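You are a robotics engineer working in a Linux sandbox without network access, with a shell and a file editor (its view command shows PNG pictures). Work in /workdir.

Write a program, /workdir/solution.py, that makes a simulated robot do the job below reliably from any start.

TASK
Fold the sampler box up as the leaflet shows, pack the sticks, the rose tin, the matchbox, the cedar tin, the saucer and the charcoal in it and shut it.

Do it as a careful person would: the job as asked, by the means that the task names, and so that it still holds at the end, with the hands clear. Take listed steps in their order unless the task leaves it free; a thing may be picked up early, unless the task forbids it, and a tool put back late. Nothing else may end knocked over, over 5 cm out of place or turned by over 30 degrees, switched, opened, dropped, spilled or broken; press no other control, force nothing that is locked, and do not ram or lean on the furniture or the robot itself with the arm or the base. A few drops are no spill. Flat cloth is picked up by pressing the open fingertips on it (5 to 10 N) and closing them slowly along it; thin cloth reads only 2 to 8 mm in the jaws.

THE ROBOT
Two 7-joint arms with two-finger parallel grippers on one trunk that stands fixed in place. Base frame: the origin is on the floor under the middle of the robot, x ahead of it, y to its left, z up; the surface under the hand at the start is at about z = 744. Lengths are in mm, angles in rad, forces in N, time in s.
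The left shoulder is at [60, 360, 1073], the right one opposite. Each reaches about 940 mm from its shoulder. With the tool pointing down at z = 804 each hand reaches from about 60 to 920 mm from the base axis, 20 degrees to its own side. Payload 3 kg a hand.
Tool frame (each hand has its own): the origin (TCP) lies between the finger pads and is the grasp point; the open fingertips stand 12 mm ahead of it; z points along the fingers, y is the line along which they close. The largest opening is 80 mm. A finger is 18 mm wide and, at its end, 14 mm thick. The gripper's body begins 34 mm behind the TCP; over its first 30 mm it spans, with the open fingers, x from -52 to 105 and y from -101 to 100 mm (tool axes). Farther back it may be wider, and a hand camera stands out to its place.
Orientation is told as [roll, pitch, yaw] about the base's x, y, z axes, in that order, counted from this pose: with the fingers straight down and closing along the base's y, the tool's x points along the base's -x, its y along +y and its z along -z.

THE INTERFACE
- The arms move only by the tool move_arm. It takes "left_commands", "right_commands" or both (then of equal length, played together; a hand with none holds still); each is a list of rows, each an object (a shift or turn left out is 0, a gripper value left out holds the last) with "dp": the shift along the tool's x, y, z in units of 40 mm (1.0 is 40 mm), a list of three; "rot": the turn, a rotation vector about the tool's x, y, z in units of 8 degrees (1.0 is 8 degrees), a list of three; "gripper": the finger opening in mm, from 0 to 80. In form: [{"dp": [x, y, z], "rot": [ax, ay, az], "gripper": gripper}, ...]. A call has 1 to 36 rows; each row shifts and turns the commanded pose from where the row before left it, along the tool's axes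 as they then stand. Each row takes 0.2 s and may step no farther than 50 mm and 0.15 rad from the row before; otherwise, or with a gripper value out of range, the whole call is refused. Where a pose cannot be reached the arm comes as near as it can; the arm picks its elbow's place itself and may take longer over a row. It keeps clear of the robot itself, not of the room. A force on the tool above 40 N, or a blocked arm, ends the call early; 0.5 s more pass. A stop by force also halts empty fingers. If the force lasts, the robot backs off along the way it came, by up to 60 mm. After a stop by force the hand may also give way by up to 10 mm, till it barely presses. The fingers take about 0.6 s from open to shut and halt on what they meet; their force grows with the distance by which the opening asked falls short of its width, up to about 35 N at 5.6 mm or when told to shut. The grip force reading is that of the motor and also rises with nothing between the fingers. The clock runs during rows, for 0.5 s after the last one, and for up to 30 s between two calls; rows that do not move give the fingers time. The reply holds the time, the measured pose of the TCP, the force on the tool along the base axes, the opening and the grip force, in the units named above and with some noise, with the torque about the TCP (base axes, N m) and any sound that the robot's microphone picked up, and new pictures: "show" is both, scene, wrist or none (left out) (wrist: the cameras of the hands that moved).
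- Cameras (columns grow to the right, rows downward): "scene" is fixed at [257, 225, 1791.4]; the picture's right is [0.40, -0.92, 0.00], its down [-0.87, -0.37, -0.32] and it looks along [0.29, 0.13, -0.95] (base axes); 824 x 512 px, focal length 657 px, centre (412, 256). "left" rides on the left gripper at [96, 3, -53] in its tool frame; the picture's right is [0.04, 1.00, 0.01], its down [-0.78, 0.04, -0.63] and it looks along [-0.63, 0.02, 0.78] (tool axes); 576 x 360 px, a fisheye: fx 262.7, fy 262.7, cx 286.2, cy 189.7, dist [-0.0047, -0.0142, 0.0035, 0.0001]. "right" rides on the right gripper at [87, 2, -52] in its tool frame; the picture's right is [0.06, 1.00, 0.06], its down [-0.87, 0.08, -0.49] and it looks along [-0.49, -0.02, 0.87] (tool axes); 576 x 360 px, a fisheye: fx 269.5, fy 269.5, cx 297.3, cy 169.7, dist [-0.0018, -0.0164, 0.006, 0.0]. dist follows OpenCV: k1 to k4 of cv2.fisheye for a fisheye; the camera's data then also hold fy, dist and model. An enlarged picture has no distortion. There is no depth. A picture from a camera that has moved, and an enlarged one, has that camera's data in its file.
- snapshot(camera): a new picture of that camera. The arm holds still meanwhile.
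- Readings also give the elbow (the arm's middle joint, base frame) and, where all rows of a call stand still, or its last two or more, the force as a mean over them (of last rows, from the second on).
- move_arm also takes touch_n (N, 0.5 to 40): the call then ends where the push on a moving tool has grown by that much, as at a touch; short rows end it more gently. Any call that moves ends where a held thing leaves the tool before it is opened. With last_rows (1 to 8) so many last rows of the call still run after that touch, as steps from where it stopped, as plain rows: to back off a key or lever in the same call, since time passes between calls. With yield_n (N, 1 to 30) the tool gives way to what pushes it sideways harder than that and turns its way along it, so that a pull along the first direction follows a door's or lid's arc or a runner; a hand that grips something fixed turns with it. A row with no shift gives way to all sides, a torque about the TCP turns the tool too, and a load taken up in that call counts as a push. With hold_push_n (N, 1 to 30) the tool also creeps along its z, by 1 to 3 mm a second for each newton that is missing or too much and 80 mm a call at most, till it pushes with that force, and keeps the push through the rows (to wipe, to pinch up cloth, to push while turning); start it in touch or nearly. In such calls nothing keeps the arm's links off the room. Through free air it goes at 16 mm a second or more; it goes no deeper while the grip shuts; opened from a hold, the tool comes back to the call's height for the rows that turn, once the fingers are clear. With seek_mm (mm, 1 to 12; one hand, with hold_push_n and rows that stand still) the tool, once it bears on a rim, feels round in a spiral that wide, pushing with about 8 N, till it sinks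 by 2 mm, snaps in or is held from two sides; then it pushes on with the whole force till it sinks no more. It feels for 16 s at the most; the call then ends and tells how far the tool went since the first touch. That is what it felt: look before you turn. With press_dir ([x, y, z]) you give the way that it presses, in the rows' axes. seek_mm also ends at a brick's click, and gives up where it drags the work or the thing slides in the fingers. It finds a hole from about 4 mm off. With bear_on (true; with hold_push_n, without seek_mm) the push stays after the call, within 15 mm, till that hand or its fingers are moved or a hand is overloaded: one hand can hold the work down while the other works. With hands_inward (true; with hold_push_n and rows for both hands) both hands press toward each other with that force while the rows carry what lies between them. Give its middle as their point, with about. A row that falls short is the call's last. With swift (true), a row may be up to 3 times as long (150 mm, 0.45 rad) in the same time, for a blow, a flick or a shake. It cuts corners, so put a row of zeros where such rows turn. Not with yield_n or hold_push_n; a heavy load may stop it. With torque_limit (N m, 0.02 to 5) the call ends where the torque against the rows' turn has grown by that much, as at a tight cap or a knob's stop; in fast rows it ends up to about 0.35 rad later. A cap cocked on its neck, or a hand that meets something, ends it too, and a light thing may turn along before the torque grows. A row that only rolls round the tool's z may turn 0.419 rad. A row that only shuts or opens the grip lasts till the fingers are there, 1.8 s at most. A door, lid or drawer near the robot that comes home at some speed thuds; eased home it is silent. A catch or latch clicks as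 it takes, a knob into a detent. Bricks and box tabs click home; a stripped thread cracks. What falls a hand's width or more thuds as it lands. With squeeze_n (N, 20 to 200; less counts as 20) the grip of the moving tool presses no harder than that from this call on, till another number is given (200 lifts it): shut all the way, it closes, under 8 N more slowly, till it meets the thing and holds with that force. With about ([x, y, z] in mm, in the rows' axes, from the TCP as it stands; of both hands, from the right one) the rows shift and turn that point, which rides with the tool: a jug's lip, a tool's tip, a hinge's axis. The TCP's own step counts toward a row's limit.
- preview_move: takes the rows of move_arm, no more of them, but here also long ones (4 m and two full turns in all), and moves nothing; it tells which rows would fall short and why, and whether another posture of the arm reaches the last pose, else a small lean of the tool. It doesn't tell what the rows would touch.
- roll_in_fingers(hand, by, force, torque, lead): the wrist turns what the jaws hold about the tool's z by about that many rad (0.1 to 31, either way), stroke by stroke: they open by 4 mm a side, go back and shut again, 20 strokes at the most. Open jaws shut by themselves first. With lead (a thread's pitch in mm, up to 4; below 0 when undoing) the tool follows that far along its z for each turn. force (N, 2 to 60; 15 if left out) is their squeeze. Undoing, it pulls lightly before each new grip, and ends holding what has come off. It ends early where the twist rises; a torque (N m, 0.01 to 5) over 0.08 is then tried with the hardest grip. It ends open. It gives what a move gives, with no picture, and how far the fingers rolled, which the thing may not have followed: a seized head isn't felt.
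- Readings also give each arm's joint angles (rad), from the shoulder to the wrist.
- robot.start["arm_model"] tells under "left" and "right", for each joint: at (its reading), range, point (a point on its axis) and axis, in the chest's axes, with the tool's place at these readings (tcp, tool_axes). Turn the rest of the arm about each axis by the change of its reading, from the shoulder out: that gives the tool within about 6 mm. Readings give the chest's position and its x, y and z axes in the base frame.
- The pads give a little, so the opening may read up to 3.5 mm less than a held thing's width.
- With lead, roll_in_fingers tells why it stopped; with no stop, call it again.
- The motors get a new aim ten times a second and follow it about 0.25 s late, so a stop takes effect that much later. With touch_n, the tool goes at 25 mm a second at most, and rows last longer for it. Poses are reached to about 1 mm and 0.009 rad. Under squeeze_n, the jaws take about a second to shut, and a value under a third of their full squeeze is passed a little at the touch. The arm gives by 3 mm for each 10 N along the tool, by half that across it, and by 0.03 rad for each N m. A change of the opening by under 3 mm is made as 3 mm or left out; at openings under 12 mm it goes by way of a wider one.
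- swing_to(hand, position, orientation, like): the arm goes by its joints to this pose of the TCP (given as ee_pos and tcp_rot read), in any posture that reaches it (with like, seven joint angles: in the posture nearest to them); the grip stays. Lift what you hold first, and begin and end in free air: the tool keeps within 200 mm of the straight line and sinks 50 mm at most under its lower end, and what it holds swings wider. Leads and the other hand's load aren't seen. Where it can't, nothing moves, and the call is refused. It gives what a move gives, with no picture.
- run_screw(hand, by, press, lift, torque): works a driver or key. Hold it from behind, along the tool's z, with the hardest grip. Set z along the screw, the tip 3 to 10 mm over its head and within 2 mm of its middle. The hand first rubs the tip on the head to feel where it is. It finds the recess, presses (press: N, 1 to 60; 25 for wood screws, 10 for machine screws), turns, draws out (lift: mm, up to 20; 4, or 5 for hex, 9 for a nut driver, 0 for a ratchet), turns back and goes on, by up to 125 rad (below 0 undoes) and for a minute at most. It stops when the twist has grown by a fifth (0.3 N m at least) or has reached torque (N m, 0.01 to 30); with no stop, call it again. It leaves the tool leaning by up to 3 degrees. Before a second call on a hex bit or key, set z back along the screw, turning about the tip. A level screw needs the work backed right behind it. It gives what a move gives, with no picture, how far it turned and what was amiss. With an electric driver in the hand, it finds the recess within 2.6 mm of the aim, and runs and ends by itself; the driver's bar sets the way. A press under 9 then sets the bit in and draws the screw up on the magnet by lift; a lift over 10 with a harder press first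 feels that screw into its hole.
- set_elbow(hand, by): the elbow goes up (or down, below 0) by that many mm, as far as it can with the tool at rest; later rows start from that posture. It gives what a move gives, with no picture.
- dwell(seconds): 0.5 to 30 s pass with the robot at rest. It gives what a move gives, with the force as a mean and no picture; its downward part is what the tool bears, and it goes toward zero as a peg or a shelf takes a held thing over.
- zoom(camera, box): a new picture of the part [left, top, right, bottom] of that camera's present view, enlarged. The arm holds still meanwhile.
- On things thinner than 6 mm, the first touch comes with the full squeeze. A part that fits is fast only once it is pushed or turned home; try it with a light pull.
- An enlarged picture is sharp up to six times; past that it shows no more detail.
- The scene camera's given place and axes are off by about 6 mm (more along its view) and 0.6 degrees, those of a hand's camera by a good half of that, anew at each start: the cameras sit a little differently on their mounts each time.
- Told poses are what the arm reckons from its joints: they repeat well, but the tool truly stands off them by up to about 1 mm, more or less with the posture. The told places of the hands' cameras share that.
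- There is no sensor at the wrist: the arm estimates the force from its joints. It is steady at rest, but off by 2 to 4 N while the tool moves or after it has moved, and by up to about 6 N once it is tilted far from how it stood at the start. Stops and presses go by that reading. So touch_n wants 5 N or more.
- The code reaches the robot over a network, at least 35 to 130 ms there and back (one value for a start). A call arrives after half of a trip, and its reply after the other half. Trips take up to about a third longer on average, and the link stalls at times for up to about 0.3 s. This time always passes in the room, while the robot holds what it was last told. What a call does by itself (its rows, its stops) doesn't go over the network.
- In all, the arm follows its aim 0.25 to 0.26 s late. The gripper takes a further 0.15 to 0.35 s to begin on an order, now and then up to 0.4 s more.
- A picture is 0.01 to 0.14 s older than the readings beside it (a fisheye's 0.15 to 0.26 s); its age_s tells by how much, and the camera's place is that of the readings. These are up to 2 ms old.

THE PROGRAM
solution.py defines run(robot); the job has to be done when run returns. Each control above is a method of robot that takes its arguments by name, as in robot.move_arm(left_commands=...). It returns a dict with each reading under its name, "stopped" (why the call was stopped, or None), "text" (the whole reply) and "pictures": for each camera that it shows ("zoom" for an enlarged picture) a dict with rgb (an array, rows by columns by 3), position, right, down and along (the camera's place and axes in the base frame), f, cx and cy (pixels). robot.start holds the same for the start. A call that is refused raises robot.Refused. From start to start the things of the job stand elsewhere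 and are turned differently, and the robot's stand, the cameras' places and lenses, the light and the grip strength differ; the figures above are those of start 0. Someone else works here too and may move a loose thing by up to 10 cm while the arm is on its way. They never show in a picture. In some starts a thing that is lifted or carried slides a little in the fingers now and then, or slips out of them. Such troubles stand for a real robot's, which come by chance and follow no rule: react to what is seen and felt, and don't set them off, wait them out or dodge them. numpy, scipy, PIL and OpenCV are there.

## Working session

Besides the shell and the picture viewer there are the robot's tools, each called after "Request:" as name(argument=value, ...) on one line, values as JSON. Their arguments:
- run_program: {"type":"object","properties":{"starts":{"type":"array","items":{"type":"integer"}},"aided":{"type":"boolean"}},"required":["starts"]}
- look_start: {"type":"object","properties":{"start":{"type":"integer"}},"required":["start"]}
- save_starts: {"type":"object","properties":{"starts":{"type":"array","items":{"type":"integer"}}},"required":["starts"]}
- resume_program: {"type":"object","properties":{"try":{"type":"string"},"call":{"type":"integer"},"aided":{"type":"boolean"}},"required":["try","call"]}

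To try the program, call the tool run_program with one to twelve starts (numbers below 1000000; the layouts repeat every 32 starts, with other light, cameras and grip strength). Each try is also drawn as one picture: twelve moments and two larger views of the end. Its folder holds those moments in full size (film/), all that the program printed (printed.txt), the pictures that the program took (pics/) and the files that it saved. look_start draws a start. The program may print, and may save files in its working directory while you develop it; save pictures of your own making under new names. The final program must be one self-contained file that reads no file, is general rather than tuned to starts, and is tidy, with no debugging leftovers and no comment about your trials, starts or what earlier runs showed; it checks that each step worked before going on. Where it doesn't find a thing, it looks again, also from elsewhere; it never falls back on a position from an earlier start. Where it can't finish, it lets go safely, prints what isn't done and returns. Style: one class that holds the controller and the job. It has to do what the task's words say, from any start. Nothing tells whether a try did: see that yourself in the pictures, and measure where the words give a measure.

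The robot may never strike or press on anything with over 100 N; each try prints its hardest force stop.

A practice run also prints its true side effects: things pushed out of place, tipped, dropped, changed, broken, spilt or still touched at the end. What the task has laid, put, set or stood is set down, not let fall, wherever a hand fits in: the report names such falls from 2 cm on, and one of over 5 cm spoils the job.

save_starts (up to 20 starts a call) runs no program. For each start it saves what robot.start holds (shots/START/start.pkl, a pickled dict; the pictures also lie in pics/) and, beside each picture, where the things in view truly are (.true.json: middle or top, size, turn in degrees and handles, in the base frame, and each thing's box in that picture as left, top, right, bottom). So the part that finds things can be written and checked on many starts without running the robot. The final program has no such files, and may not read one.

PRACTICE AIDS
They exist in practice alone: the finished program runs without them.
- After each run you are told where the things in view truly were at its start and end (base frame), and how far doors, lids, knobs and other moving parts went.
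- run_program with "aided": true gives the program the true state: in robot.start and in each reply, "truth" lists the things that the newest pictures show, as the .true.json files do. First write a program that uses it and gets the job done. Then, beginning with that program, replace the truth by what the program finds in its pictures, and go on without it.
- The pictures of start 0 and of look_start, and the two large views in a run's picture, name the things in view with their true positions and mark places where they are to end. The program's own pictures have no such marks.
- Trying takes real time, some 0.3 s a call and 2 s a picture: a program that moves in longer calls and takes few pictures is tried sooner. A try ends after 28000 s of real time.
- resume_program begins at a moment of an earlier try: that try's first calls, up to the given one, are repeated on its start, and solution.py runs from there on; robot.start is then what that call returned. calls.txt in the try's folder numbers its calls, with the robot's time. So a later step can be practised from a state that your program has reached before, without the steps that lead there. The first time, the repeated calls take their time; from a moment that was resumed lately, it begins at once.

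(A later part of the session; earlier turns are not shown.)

```bash
cd /workdir; wc -l src/*.py; cat src/h_main.py; cat src/c_arm.py
```

```text
   220 src/a_model.py
   293 src/b_vision.py
   152 src/c_arm.py
   230 src/d_things.py
   372 src/e_job.py
   424 src/f_fold.py
   407 src/g_pack.py
    64 src/h_main.py
  2162 total

    # ----- The whole job ----------------------------------------------------------------------

    def let_go(self):
        """Sets down what the hands hold and lifts them clear."""
        self.reading = self.robot.dwell(seconds=1)
        for hand in sorted(HANDS, key=lambda hand: (bool(self.holds[hand]), self.force(hand)[2])):
            if self.holds[hand]:
                _, height, width = self.holds[hand]
                if self.aim[hand][0][2] > height + 1 and self.opening(hand) > max(1.2, width - 8):
                    self.touch(hand, raised(self.aim[hand], height - self.aim[hand][0][2]), 7, 2)
                self.release(hand, 6 if self.carries(hand) else 40)
            if self.box and self.aim[hand][0][2] < self.box['z'] + 200:
                self.go(hand, backed(self.aim[hand], 45), stride=8)

    def attempt(self, name, step, tries=5):
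        """Does a step; after a setback it lets go, looks at the box afresh and tries again."""
        for count in range(tries):
            try:
                if count:
                    self.let_go()
                if count and self.leaflet is not None:
                    self.review()
                step()
                return True
            except (Setback, self.robot.Refused) as setback:
                self.report(name, setback)
        return False

    def report(self, name, setback):
        print(f'{name}: {setback}')

    def steps(self):
        return {
            'find the blank': self.survey,
            'clear space': self.clear_space,
            'raise the near side': self.raise_near_side,
            'raise the far side': self.raise_far_side,
            'fold the front ears': self.fold_front_ears,
            'fold the front wall': self.fold_front_wall,
            'fold the back ears': self.fold_back_ears,
            'raise the back wall': self.raise_back_wall,
            'lay the lid flat': self.lay_lid_flat,
            'fold the far wing': partial(self.stand_up, 'far wing', True),
            'fold the near wing': partial(self.stand_up, 'near wing', True),
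            'fold the flap': partial(self.stand_up, 'flap', False),
            'set the box ready': self.set_for_packing,
            **{f'pack the {name}': partial(self.pack, name) for name in THINGS},
            'shut the lid': self.shut_lid,
        }

    def work(self):
        steps = self.steps()
        for name in list(steps):
            if not self.attempt(name, steps[name]):
                print('Not done: ' + ', '.join(steps) + '.')
                with suppress(Setback, self.robot.Refused):
                    self.let_go()
                return
            del steps[name]


def run(robot):
    BoxJob(robot).work()
# ---------------------------------------------------------------------------------------------
# Arms
# ---------------------------------------------------------------------------------------------

ARM_LENGTH = 719.0                      # shoulder to wrist, stretched
WRIST_BACK, WRIST_ASIDE = 207.0, 88.0   # the wrist's place behind and beside the TCP


def arm_of(start, hand):
    """The arm's model in the base frame, with a cautious guess of where the wall on the right is."""
    model = start['arm_model'][hand]
    chest, axes = vec(*start['chest position']), np.array(start['chest axes'])
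    axis = np.array(model['axis']) @ axes
    return dict(at=vec(*model['at']), range=np.array(model['range']), point=np.array(model['point']) @ axes + chest,
                axis=axis / np.linalg.norm(axis, axis=1, keepdims=True), tcp=vec(*model['tcp']) @ axes + chest,
                tool=(np.array(model['tool_axes']) @ axes).T, side=1 if hand == 'left' else -1, wall=vec(0, 1, 0, -590))


def forward(arm, joints):
    """For many postures at once: TCP, tool axes, a point on each joint, and the Jacobian."""
    axes, shift = np.tile(np.eye(3), (len(joints), 1, 1)), np.zeros((len(joints), 3))
    points, spins = [], []
    for point, axis, angle in zip(arm['point'], arm['axis'], (joints - arm['at']).T):
        points.append(axes @ point + shift)
        spins.append(axes @ axis)
        axes = axes @ rotation(np.outer(angle, axis))
        shift = points[-1] - axes @ point
    tcp, points, spins = axes @ arm['tcp'] + shift, np.stack(points, 1), np.stack(spins, 1)
    jacobian = np.concatenate([np.cross(spins, tcp[:, None] - points) / 1000, spins], 2).transpose(0, 2, 1)
    return tcp, axes @ arm['tool'], points, jacobian


def solve(arm, joints, pose, rounds):
    """The postures nearest to the given ones that reach the pose, and by how much each misses it."""
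    for _ in range(rounds):
        tcp, axes, _, jacobian = forward(arm, joints)
        miss = np.concatenate([(pose[0] - tcp) / 1000, rotvec(pose[1] @ axes.transpose(0, 2, 1))], 1)
        back = jacobian.transpose(0, 2, 1)
        step = (back @ np.linalg.solve(jacobian @ back + 1e-5 * np.eye(6), miss[..., None]))[..., 0]
        joints = np.clip(joints + step / np.maximum(abs(step).max(1, keepdims=True) / 0.3, 1), *arm['range'].T)
    return joints, abs(miss).max(1)


def between(a, b, share):
    return a[0] + (b[0] - a[0]) * share, a[1] @ rotation(rotvec(a[1].T @ b[1]) * share)


def backed(pose, distance, grip=None):
    """The pose drawn back along the fingers."""
    return pose[0] - distance * pose[1][:, 2], pose[1], grip


def raised(pose, height, grip=None):
    return pose[0] + vec(0, 0, height), pose[1], grip


def steps_between(a, b, stride, twist):
    angle = math.degrees(np.linalg.norm(rotvec(a[1].T @ b[1])))
    return max(1, math.ceil(np.linalg.norm(b[0] - a[0]) / stride), math.ceil(angle / twist))


def balls(arm, joints, also=None):
    """Middles and radii of balls that stand for the forearm, the wrist and the hand, the last `also` at another pose."""
    tcp, axes, points, jacobian = forward(arm, joints)
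    elbow, wrist = points[:, 3], points[:, 4]
    forearm, motor = arm['side'] * jacobian[:, 3:, 4], -arm['side'] * jacobian[:, 3:, 5]
    parts = [(elbow + 60 * jacobian[:, 3:, 3], 66), (elbow - 60 * jacobian[:, 3:, 3], 66), (wrist + 280 * forearm, 62),
             (wrist + 190 * forearm + 30 * motor, 55), (wrist + 90 * forearm + 85 * motor, 38), (wrist + 80 * motor, 55), (wrist, 55)]
    hands = [(tcp, axes)] + ([(also[0][None], also[1][None])] if also else [])
    parts += [(tcp + axes @ vec(*at), radius) for tcp, axes in hands for at, radius in (
        ((0, 0, -250), 50), ((0, 0, -200), 46), ((0, 0, -150), 46), ((0, 72, -65), 34), ((0, -72, -65), 34),
        ((-10, 0, -75), 44), ((92, 0, -65), 28), ((0, 0, -10), 25))]
    return np.stack([middle for middle, _ in parts], 1), vec(*[radius for _, radius in parts])


def clearance(ours, theirs):
    """The least gap between either forearm and the other arm with its hand."""
    gaps = np.linalg.norm(ours[0][:, :, None] - theirs[0][:, None], axis=-1) - ours[1][:, None] - theirs[1]
    return np.minimum(gaps[:, :7].min((1, 2)), gaps[:, :, :7].min((1, 2)))


def off_wall(arm, parts, count=None):
    """How well each posture keeps its first `count` balls off the wall on the right; 1 is ample."""
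    return ((parts[0] @ arm['wall'][:3] - arm['wall'][3] - parts[1])[:, :count].min(1) - 20) / 30


def comfort(arm, joints, other):
    """How far each posture is from limits, singular poses, collisions and an awkward elbow; 1 is ample."""
    _, _, points, jacobian = forward(arm, joints)
    parts, elbow = balls(arm, joints), points[:, 3] - arm['point'][0]
    shoulder = points[:, 1:2] + vec(60, -60)[:, None] * jacobian[:, None, 3:, 1], vec(66, 66)
    return np.min([np.minimum(joints - arm['range'][:, 0], arm['range'][:, 1] - joints).min(1) / 0.35,
                   np.linalg.svd(jacobian, compute_uv=False)[:, -1] / 0.07,
                   (clearance(parts, other) - 25) / 50 if other else np.ones(len(joints)),
                   (clearance(parts, shoulder) - 20) / 40, off_wall(arm, parts, 10),
                   (elbow[:, 2] + 130) / 120, (elbow[:, 0] + 260) / 60], 0)


def good_postures(arm, now, poses, other=None):
    """Postures at the first pose from which the arm can follow all the poses, with their comfort, the best first."""
    toward = -arm['side'] * math.radians(bearing(poses[0][0] - arm['point'][0]))
    seeds = [now] + [(toward + swivel, lean, -swivel, 2.0, 0.5 * swivel * lean, 1.0, roll)
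                     for swivel in np.arange(-1.8, 1.9, 0.3) for lean in (-0.4, 0.3, 0.8) for roll in (-2.4, 0.8)]
    first, miss = solve(arm, np.array(seeds), poses[0], 30)
    first = first[miss < 1e-3]
    if not len(first):
        return []
    joints, worst = first, comfort(arm, first, other)
    for share in (0.3, 0.5, 0.7):
        worst = np.minimum(worst, off_wall(arm, balls(arm, now + share * (first - now))) + 0.3)
    for a, b in zip(poses, poses[1:]):
        count = steps_between(a, b, 30, 8)
        for k in range(count):
            joints, miss = solve(arm, joints, between(a, b, (k + 1) / count), 3)
            worst = np.minimum(worst, comfort(arm, joints, other) - 100 * miss)
    start = forward(arm, now[None])[0]
    bulge = np.linalg.norm(forward(arm, (first + now) / 2)[0] - (start + poses[0][0]) / 2, axis=1)
    outward = balls(arm, joints)[0][:, 1:6, 1].mean(1) * arm['side']
    score = np.minimum(worst, 1) - np.maximum(bulge - 50, 0) / 60 + outward / 400 - 0.03 * abs(first - now).max(1)
    return [(first[k], worst[k]) for k in np.argsort(-score) if worst[k] > 0.05]


def spare_reach(arm, pose):
    offset = pose[0] - WRIST_BACK * pose[1][:, 2] - arm['point'][0]
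    along = offset @ pose[1][:, 2]
    return ARM_LENGTH - math.hypot(math.sqrt(offset @ offset - along ** 2) - WRIST_ASIDE, along)


def lattice(xs, ys, zs):
    return np.stack(np.meshgrid(xs, ys, zs), -1).reshape(-1, 3).astype(float)


def finger_points(pose, opening):
    across = opening / 2 + np.linspace(0, 14, 5)
    half = np.vstack([lattice(np.linspace(-9, 9, 6), across, (TIP,)), lattice((-10, 10), across + 12, (-20, -32))])
    return pose[0] + np.vstack([half, half * (1, -1, 1)]) @ pose[1].T


BODY_POINTS = np.vstack([lattice((-30, 0, 30), range(-100, 101, 10), (-34, -65, -100)),
                         lattice((-52,), (-40, 0, 40), (-35, -100)),
                         lattice((60, 85, 110), (-35, 0, 35), (-45, -100)),
                         lattice((-70, 0, 70), (-70, 0, 70), (-170, -260))])


def hand_solids(pose, opening):
    """Blocks that enclose a hand and its wrist."""
    gap = opening / 2
    return [placed(solid, *pose) for solid in (
        block(-12, 12, gap - 2, gap + 30, -36, 15), block(-12, 12, -gap - 30, 2 - gap, -36, 15),
        block(-56, 36, -105, 105, -130, -31), block(30, 125, -40, 40, -110, -35), block(-75, 75, -75, 75, -330, -100))]
```

```bash
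cd /workdir; cat src/e_job.py
```

```text
# ---------------------------------------------------------------------------------------------
# The job
# ---------------------------------------------------------------------------------------------

# Ways of the fingers round an ear. The longer a crease is held, the less it springs back.
BACK_EAR_WAY = [(121, 123), (70, 119), (52, 105), (45, 82), (52, 68), *[(62, 59)] * 8, (45, 82), (45, 120)]
FRONT_EAR_WAY = [(121, 123), (70, 119), (52, 105), (45, 82), (52, 68), *[(60, 59)] * 3, (45, 82), (45, 120)]
LEANING_EAR_WAY = [(136, 122), (86, 118), (61, 100), (59, 78), (61, 100), (76, 135)]
WORK_SPACE = 160                        # from the leaflet's right end; any farther left, the left hand gets among other things
FREED = 90                              # the room that is gained on the table as the front wall is rolled up
SWING_HEIGHT = 160                      # a swinging hand may sink by 50 mm and must still clear the box


class Setback(Exception):
    """A move or a step did not go as it should."""


class BoxJob:
    """Moves the two arms, keeps track of the box and the things, and does the job."""

    def __init__(self, robot):
        self.robot = robot
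        self.reading = robot.start
        self.arms = {hand: arm_of(robot.start, hand) for hand in HANDS}
        self.aim = {hand: self.measured(hand) for hand in HANDS}
        self.jaws = {hand: 80.0 for hand in HANDS}
        self.errors = {name: np.zeros(6) for name in (*HANDS, 'scene')}
        self.palettes = {name: [vec(0, 0.03), vec(0.12, 0.28)] for name in self.errors}
        self.holds = dict.fromkeys(HANDS)       # per hand: what it holds, and the TCP's height and the opening as it took it
        self.box = None
        self.loose = [name for name in HINGES if name != 'wall top']        # the hinges that are measured
        self.edge = None                        # a point on the table's edge, and the yaw across the table
        self.leaflet = None                     # its right end, along that edge
        self.station = None                     # the box's place of work, along that edge
        self.leeway = 0                         # how much farther to the right there is room for it
        self.clicks = 0                         # how many tabs have been heard to go home
        self.things = {}                        # those still to be packed, where they were last seen
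        self.astray = {}                        # those to be looked for where they left the hand
        self.tried = []                         # the places and yaws of grasps that came to nothing
        self.packed = {}                        # those in their places, in the box frame

    # ----- Moving -----------------------------------------------------------------------------

    def measured(self, hand):
        axes = Rotation.from_euler('xyz', self.reading[hand + '_tcp_rot']).as_matrix() @ DOWN
        return vec(*self.reading[hand + '_ee_pos']), axes

    def joints(self, hand):
        return vec(*self.reading[hand + '_joint angles'])

    def opening(self, hand):
        return self.reading[hand + '_grip_width']

    def force(self, hand):
        return vec(*self.reading[hand + '_wrist_force'])

    def to_base(self, point):
        return vec(self.box['x'], self.box['y'], self.box['z']) + rz(self.box['yaw']) @ vec(*point)

    def to_box(self, point):
        return rz(-self.box['yaw']) @ (point - self.to_base((0, 0, 0)))

    def pose(self, point, turned, at=(0, 0, TIP), grip=None):
        """The pose that puts the tool's point `at` on a point of the box frame.

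        `turned` is the turn, in the box's axes, from fingers down and closing along Y.
        """
        axes = rz(self.box['yaw']) @ turned @ DOWN
        return self.to_base(point) - axes @ vec(*at), axes, grip

    def move(self, left=(), right=(), stride=40, twist=8, hold=0, **options):
        """Leads one hand or both through their poses, in rows of at most `stride` and `twist`."""
        ways = {hand: way for hand, way in zip(HANDS, (left, right)) if way}
        tracks = {hand: [(*self.aim[hand], self.jaws[hand])] for hand in ways}
        for goals in zip(*ways.values()):
            count = max(steps_between(tracks[hand][-1], goal, stride, twist) for hand, goal in zip(ways, goals))
            for hand, goal in zip(ways, goals):
                last = tracks[hand][-1]
                widen = 0 if goal[2] is None else goal[2] - last[2]
                tracks[hand] += [(*between(last, goal, k / count), last[2] + widen * k / count)
                                 for k in range(1, count + 1)]
        moving = [hand for hand, track in tracks.items() if any((row[0] != track[0][0]).any() for row in track)]
        if 'right' in moving:
            self.keep_off_wall(tracks['right'])
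        for track in tracks.values():
            track += track[-1:] * hold
        while len(track) > 1:
            rows = {}
            for hand, track in tracks.items():
                rows[hand + '_commands'] = [
                    dict(dp=(a[1].T @ (b[0] - a[0]) / 40).tolist(), rot=(np.degrees(rotvec(a[1].T @ b[1])) / 8).tolist(),
                         gripper=float(np.clip(b[2], 0, 80))) for a, b in zip(track, track[1:37])]
                del track[:len(rows[hand + '_commands'])]
                self.aim[hand], self.jaws[hand] = track[0][:2], track[0][2]
            self.reading = self.robot.move_arm(**rows, **options)
            self.clicks += self.reading['text'].count('click')
            stopped = self.reading['stopped']
            short = [hand for hand in moving if self.fell_short(hand)]
            for hand in HANDS if stopped else short:
                self.aim[hand] = self.measured(hand)
            if stopped and 'left the tool' in stopped:
                if any(self.holds[hand] and self.opening(hand) < 1.2 or self.carries(hand) for hand in ways):
                    raise Setback('something slipped out of the fingers')
                return self.move(**{hand: way[-1:] for hand, way in ways.items()},
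                                 stride=stride, twist=twist, hold=hold, **options)
            if stopped and 'touch_n' in options:
                break
            if stopped or short:
                raise Setback(stopped or f'the {short[0]} hand fell short')
        return self.reading

    def keep_off_wall(self, poses):
        """Raises the right elbow first, where following the poses would swing it out to the wall."""
        arm = self.arms['right']
        for _ in range(4):
            postures = [self.joints('right')[None]]
            for pose in poses[2::3] + poses[-1:]:
                postures.append(solve(arm, postures[-1], pose, 3)[0])
            room = off_wall(arm, balls(arm, np.vstack(postures)), 3)
            if room.min() > min(0, room[0] - 0.05):
                return
            self.reading = self.robot.set_elbow(hand='right', by=20)
        raise Setback('the right elbow would meet the wall')

    def carries(self, hand):
        return bool(self.holds[hand]) and self.holds[hand][0] in THINGS

    def fell_short(self, hand):
        miss = np.linalg.norm(self.measured(hand)[0] - self.aim[hand][0])
        return hand + ' hand out of reach' in self.reading['text'] or miss > 4 + np.linalg.norm(self.force(hand)) / 2

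    def go(self, hand, *poses, **options):
        return self.move(**{hand: poses}, **options)

    def shifted(self, hand, shift):
        """The hand's aim, shifted along the box's axes."""
        return self.aim[hand][0] + rz(self.box['yaw']) @ vec(*shift), self.aim[hand][1], None

    def grip(self, hand, opening, hold=2, **options):
        self.jaws[hand] = opening
        self.go(hand, self.shifted(hand, (0, 0, 0)), hold=hold, **options)
        return self.opening(hand)

    def touch(self, hand, pose, force=8, stride=4):
        """Goes toward the pose, slowly; tells whether the hand met something on the way."""
        return bool(self.go(hand, pose, stride=stride, touch_n=force)['stopped'])

    def close_on(self, hand, name, width, most=None, squeeze=200):
        before = self.jaws[hand]
        found = self.grip(hand, 0, squeeze_n=squeeze)
        if not max(width - 5, width / 2) < found < (most or 1.1 * width + 2.5):
            self.release(hand, before - found)
            raise Setback(f'the {name} is not between the fingers')
        self.holds[hand] = name, self.measured(hand)[0][2], found

    def pinch(self, hand, name, width, pose, *later):
        """Takes a wall of the box between the fingers, unless they hold it already."""
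        if self.holds[hand]:
            return
        self.travel(hand, backed(pose, 45), pose, *later)
        self.go(hand, backed(pose, 35, width + 24), hold=1)
        if self.touch(hand, pose, 12, 5):
            raise Setback(f'the fingers struck the {name}')
        self.close_on(hand, name, width)

    def release(self, hand, widen=25):
        if self.carries(hand):
            self.lose(self.holds[hand][0], self.measured(hand)[0])
        self.holds[hand] = None
        self.grip(hand, min(self.opening(hand) + widen, 80), hold=1, squeeze_n=200)

    def travel(self, hand, *poses, beside=None, height=SWING_HEIGHT):
        """Brings the hand above the first pose, in a posture from which it can follow them all.

        `beside` is a pose that the other hand is to take meanwhile.
        """
        lifted = raised(self.aim[hand], max(self.box['z'] + height - self.aim[hand][0][2], 0))
        if np.linalg.norm(self.in_open(lifted)[0] - self.aim[hand][0]) > 5:
            self.go(hand, lifted, self.in_open(lifted))
        route = self.route(poses, height)
        position, axes = between(self.aim[hand], route[0], 0.5)
        detour = self.within_reach(hand, (vec(380, position[1], self.box['z'] + 280), axes, None))
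        if not self.swing(hand, route, beside) and not (self.swing(hand, [detour]) and self.swing(hand, route, beside)):
            raise Setback(f'the {hand} arm has no posture for the next move')
        if np.linalg.norm(route[1][0] - route[0][0]) > 1:
            self.go(hand, route[1])

    def swing(self, hand, route, beside=None):
        """Swings the arm to the route's first pose; tells whether there was a way to it, clear of the walls."""
        for posture, _ in self.postures(hand, route, beside)[:12]:
            passed = forward(self.arms[hand], np.linspace(self.joints(hand), posture, 16)[2:])
            if self.leaflet is not None and self.wall_gap(zip(*passed[:2])) < 0:
                continue
            with suppress(self.robot.Refused):
                self.reading = self.robot.swing_to(
                    hand=hand, position=route[0][0].tolist(), like=posture.tolist(),
                    orientation=Rotation.from_matrix(route[0][1] @ DOWN).as_euler('xyz').tolist())
                self.aim[hand] = route[0][:2]
                if self.reading['stopped'] or self.fell_short(hand):
                    self.aim[hand] = self.measured(hand)
                    raise Setback(f'the {hand} arm was stopped on its way')
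                return True
        return False

    def postures(self, hand, route, beside=None):
        other = balls(self.arms[OTHER[hand]], self.joints(OTHER[hand])[None], beside)
        return good_postures(self.arms[hand], self.joints(hand), route, other)

    def route(self, poses, height=SWING_HEIGHT):
        above = raised(poses[0], max(self.box['z'] + height - poses[0][0][2], 0))
        return [self.in_open(above), above, *poses]

    def in_open(self, pose):
        """The nearest pose at that height where the hand may turn without meeting the leaflet or a wall."""
        if self.leaflet is None:
            return raised(pose, 0)
        depth, along, height = self.on_table(pose[0])
        depth = min(depth, LEAFLET_FOOT - 115 + LEAFLET_SLOPE * height, TABLE_DEPTH - 140)
        return self.table_point(depth, max(along, self.leaflet - TABLE_END + 140), height), pose[1], None

    def walls(self, margin=6):
        """The wall behind the table, the wall at its right end, and the leaflet."""
        walls = [[(-1, 0, 0, -TABLE_DEPTH)], [(0, 1, 0, self.leaflet - TABLE_END)],
                 [(-0.84, 0, 0.84 * LEAFLET_SLOPE, -0.84 * LEAFLET_FOOT), (0, -1, 0, -self.leaflet), (0, 0, 1, 270)]]
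        return [placed(wall + vec(0, 0, 0, margin), self.edge[0], rz(self.edge[1])) for wall in walls]

    def wall_gap(self, poses):
        return least_gap(np.vstack([pose[0] + BODY_POINTS @ pose[1].T for pose in poses]), self.walls())

    def ease(self, hand, poses):
        """How comfortably the arm can follow the poses, clear of the walls: 1 is ample, 0 is not at all."""
        room = self.wall_gap(poses)
        return min(self.reach_ease(hand, poses), room / 15) if room > 0 else 0

    def reach_ease(self, hand, poses):
        if min(spare_reach(self.arms[hand], pose) for pose in poses) < 5:
            return 0
        postures = good_postures(self.arms[hand], self.joints(hand), self.route(poses))
        return max((worst for _, worst in postures[:3]), default=0)

    def park(self, hand):
        place = vec(380, 540 if hand == 'left' else -300, self.box['z'] + 250)
        wall = self.arms[hand]['wall']
        pose = self.within_reach(hand, (place + wall[:3] * max(0, 200 + wall[3] - wall[:3] @ place), DOWN, None))
        if np.linalg.norm(self.aim[hand][0] - pose[0]) > 10:
            self.travel(hand, pose)

    def within_reach(self, hand, pose):
        """A pose in free air, brought nearer to the shoulder or farther from it as need be."""
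        away = (pose[0] - self.arms[hand]['point'][0]) * (1, 1, 0)
        poses = [(pose[0] + shift * away / np.linalg.norm(away), *pose[1:]) for shift in sorted(range(-500, 300, 5), key=abs)]
        return next((pose for pose in poses if 30 < spare_reach(self.arms[hand], pose) < 395), pose)

    def lean_to_reach(self, hand, pose_at, leans):
        """The smallest of the leans that brings pose_at(lean) in easy reach, or else nearest to it."""
        return min(leans, key=lambda lean: (max(abs(spare_reach(self.arms[hand], pose_at(lean)) - 207), 193), abs(lean)))

    # ----- Looking ----------------------------------------------------------------------------

    def hands_now(self):
        return [solid for hand in HANDS for solid in hand_solids(self.measured(hand), self.opening(hand))]

    def contents(self):
        return [dict(thing, foot=self.to_base(thing['foot']), yaw=thing['yaw'] + self.box['yaw']) for thing in self.packed.values()]

    def view(self, name, picture=None):
        """A picture, with what is needed to fit the box to it."""
        picture = picture or self.robot.snapshot(camera=name)['pictures'][name]
        blockers = self.hands_now() + [thing_solid(thing, 3) for thing in self.contents() if self.box['back wall'] < 60]
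        palette = palette_of(corrected(picture, self.errors[name]), self.box, blockers, self.palettes[name])
        if self.leaflet is None or np.allclose(palette, self.palettes[name], atol=0.35 * math.dist(*self.palettes[name])):
            self.palettes[name] = palette
        return dict(picture, name=name, blockers=blockers, palette=self.palettes[name],
                    materials=materials(picture['rgb'], self.palettes[name]),
                    brightness=picture['rgb'][..., 1:].mean(2, dtype=np.float32))

    def look(self, *hands, expect=None, widely=False):
        """Measures the box anew. `expect` holds guesses for the hinges that have just been moved.

        Returns the share of the box's edges that are seen where they should be.
        """
        def fitted(hinges, trials, doubt):
            slack = dict(x=8, y=8, yaw=4, **{name: 15 if name in hinges else 2 for name in self.loose})
            box = search_box(samples, self.box, trials, 0.12 if widely else 0.5)
            box, _, share = fit_box(views, box, slack, self.errors)
            return share - doubt + agreement(samples, box) / 500 / len(views), share, box

        self.box.update(expect or {})
        views = [self.view(hand) for hand in hands]
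        samples = area_samples(self.cameras(views))
        moved = [name for name in self.loose if widely or name in (expect or {})]
        fits = [fitted(moved, [], 0)]
        if moved:
            fits.append(fitted(moved, hinge_trials(moved), 0.02))
        if widely or best_of(*fits)[1] < 0.4:
            fits.append(fitted(self.loose, place_trials(self.loose), 0 if widely else 0.15))
        _, share, self.box = best_of(*fits)
        return share

    def cameras(self, views):
        return [corrected(view, self.errors[view['name']]) for view in views]

    def require(self, name, low, high=180):
        if not low <= self.box[name] <= high:
            raise Setback(f'the {name} stands at {self.box[name]:.0f} degrees')

    def review(self):
        """Looks at the whole box from above, without counting on what was known of it."""
        for shift in (0, 60, -60):
            known, before = self.box, self.to_base((0, 0, 0))
            for hand, y, yaw in (('left', 230, -90), ('right', -110, 90)):
                self.travel(hand, self.within_reach(hand, self.pose((-20, y + shift, 270), rz(yaw))), height=270)
            self.move(*[[raised(self.aim[hand], 0, 80)] for hand in HANDS], hold=1)
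            if self.look(*HANDS, widely=True) < 0.4:
                self.box = known
            elif np.linalg.norm(self.to_box(before)) < 30:
                return
        raise Setback('the box is not seen well enough')

    def on_table(self, points):
        """Points of the base frame as depth behind the table's edge, way along it to the left, and height."""
        return (points - self.edge[0]) @ rz(self.edge[1])

    def table_point(self, depth, along, height=0):
        return self.edge[0] + rz(self.edge[1]) @ vec(depth, along, height)

    def from_edge(self, point=(0, 0, 0)):
        """How far a point of the box frame lies behind the table's edge."""
        return self.on_table(self.to_base(point))[0]

    def locate_blank(self):
        for shift in (150, 150, -300):
            pictures = {name: self.robot.snapshot(camera=name)['pictures'][name] for name in self.errors}
            score, self.box = best_of(*[find_blank(picture, 742) for picture in pictures.values()])
            if score > 0.33:
                views = [self.view(name, pictures[name]) for name in HANDS]
                self.box = fit_box(views, self.box, dict(x=30, y=30, z=6, yaw=3), self.errors, reaches=(45, 30, 20, 12, 8))[0]
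                return
            self.go('left', (self.aim['left'][0] + vec(0, shift, 0), self.aim['left'][1], None), hold=1)
        raise Setback('the blank is nowhere to be seen')

    def survey(self):
        """Finds the blank, the table's height and edge, and how the hands' cameras really sit."""
        self.locate_blank()
        views = []
        for x, yaw, height in ((-70, 0, 150), (0, 90, 180), (10, 180, 150), (0, 90, 100)):
            for hand, y, sign in (('left', 200, -1), ('right', -130, 1)):
                self.travel(hand, self.within_reach(hand, self.pose((x, y, height), rz(sign * yaw))), height=100)
            self.reading = self.robot.dwell(seconds=0.5)
            views += [self.view(hand) for hand in HANDS]
        cameras = dict.fromkeys(HANDS, vec(4, 4, 4, 0.5, 0.5, 0.5))
        self.box = fit_box(views, self.box, dict(x=10, y=10, z=8, yaw=2), self.errors, cameras, (25, 14, 8, 4, 2))[0]
        self.go('left', self.pose((30, 200, 14), rz(-90), grip=0))
        if not self.touch('left', self.pose((30, 200, -8), rz(-90)), 7, 0.8):
            raise Setback('the table is not felt where it is seen')
        self.box['z'] = self.measured('left')[0][2] - TIP - CARD
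        self.go('left', self.pose((30, 200, 100), rz(-90)))
        self.box, self.errors, share = fit_box(views, self.box, dict(x=5, y=5, yaw=1), self.errors, cameras)
        support, *self.edge = find_table_edge(self.cameras(views[2:6]), self.box)
        if share < 0.5 or support < 20:
            raise Setback('the blank or the edge of the table is not seen well enough')
        self.leaflet = find_leaflet(self.cameras(views), self.edge)
        self.arms['right']['wall'], = self.walls()[1]
        self.station = self.on_table(self.to_base((0, 0, 0)))[1]
        self.shift_station(50, WORK_SPACE + FREED)

    def shift_station(self, most, bound):
        """Takes the place of work to the right: toward the middle between the arms, and within bounds."""
        shift = max(np.clip(self.table_point(95, self.station)[1] - 100, 0, most), self.station - self.leaflet - bound)
        self.station -= shift
        return shift
```

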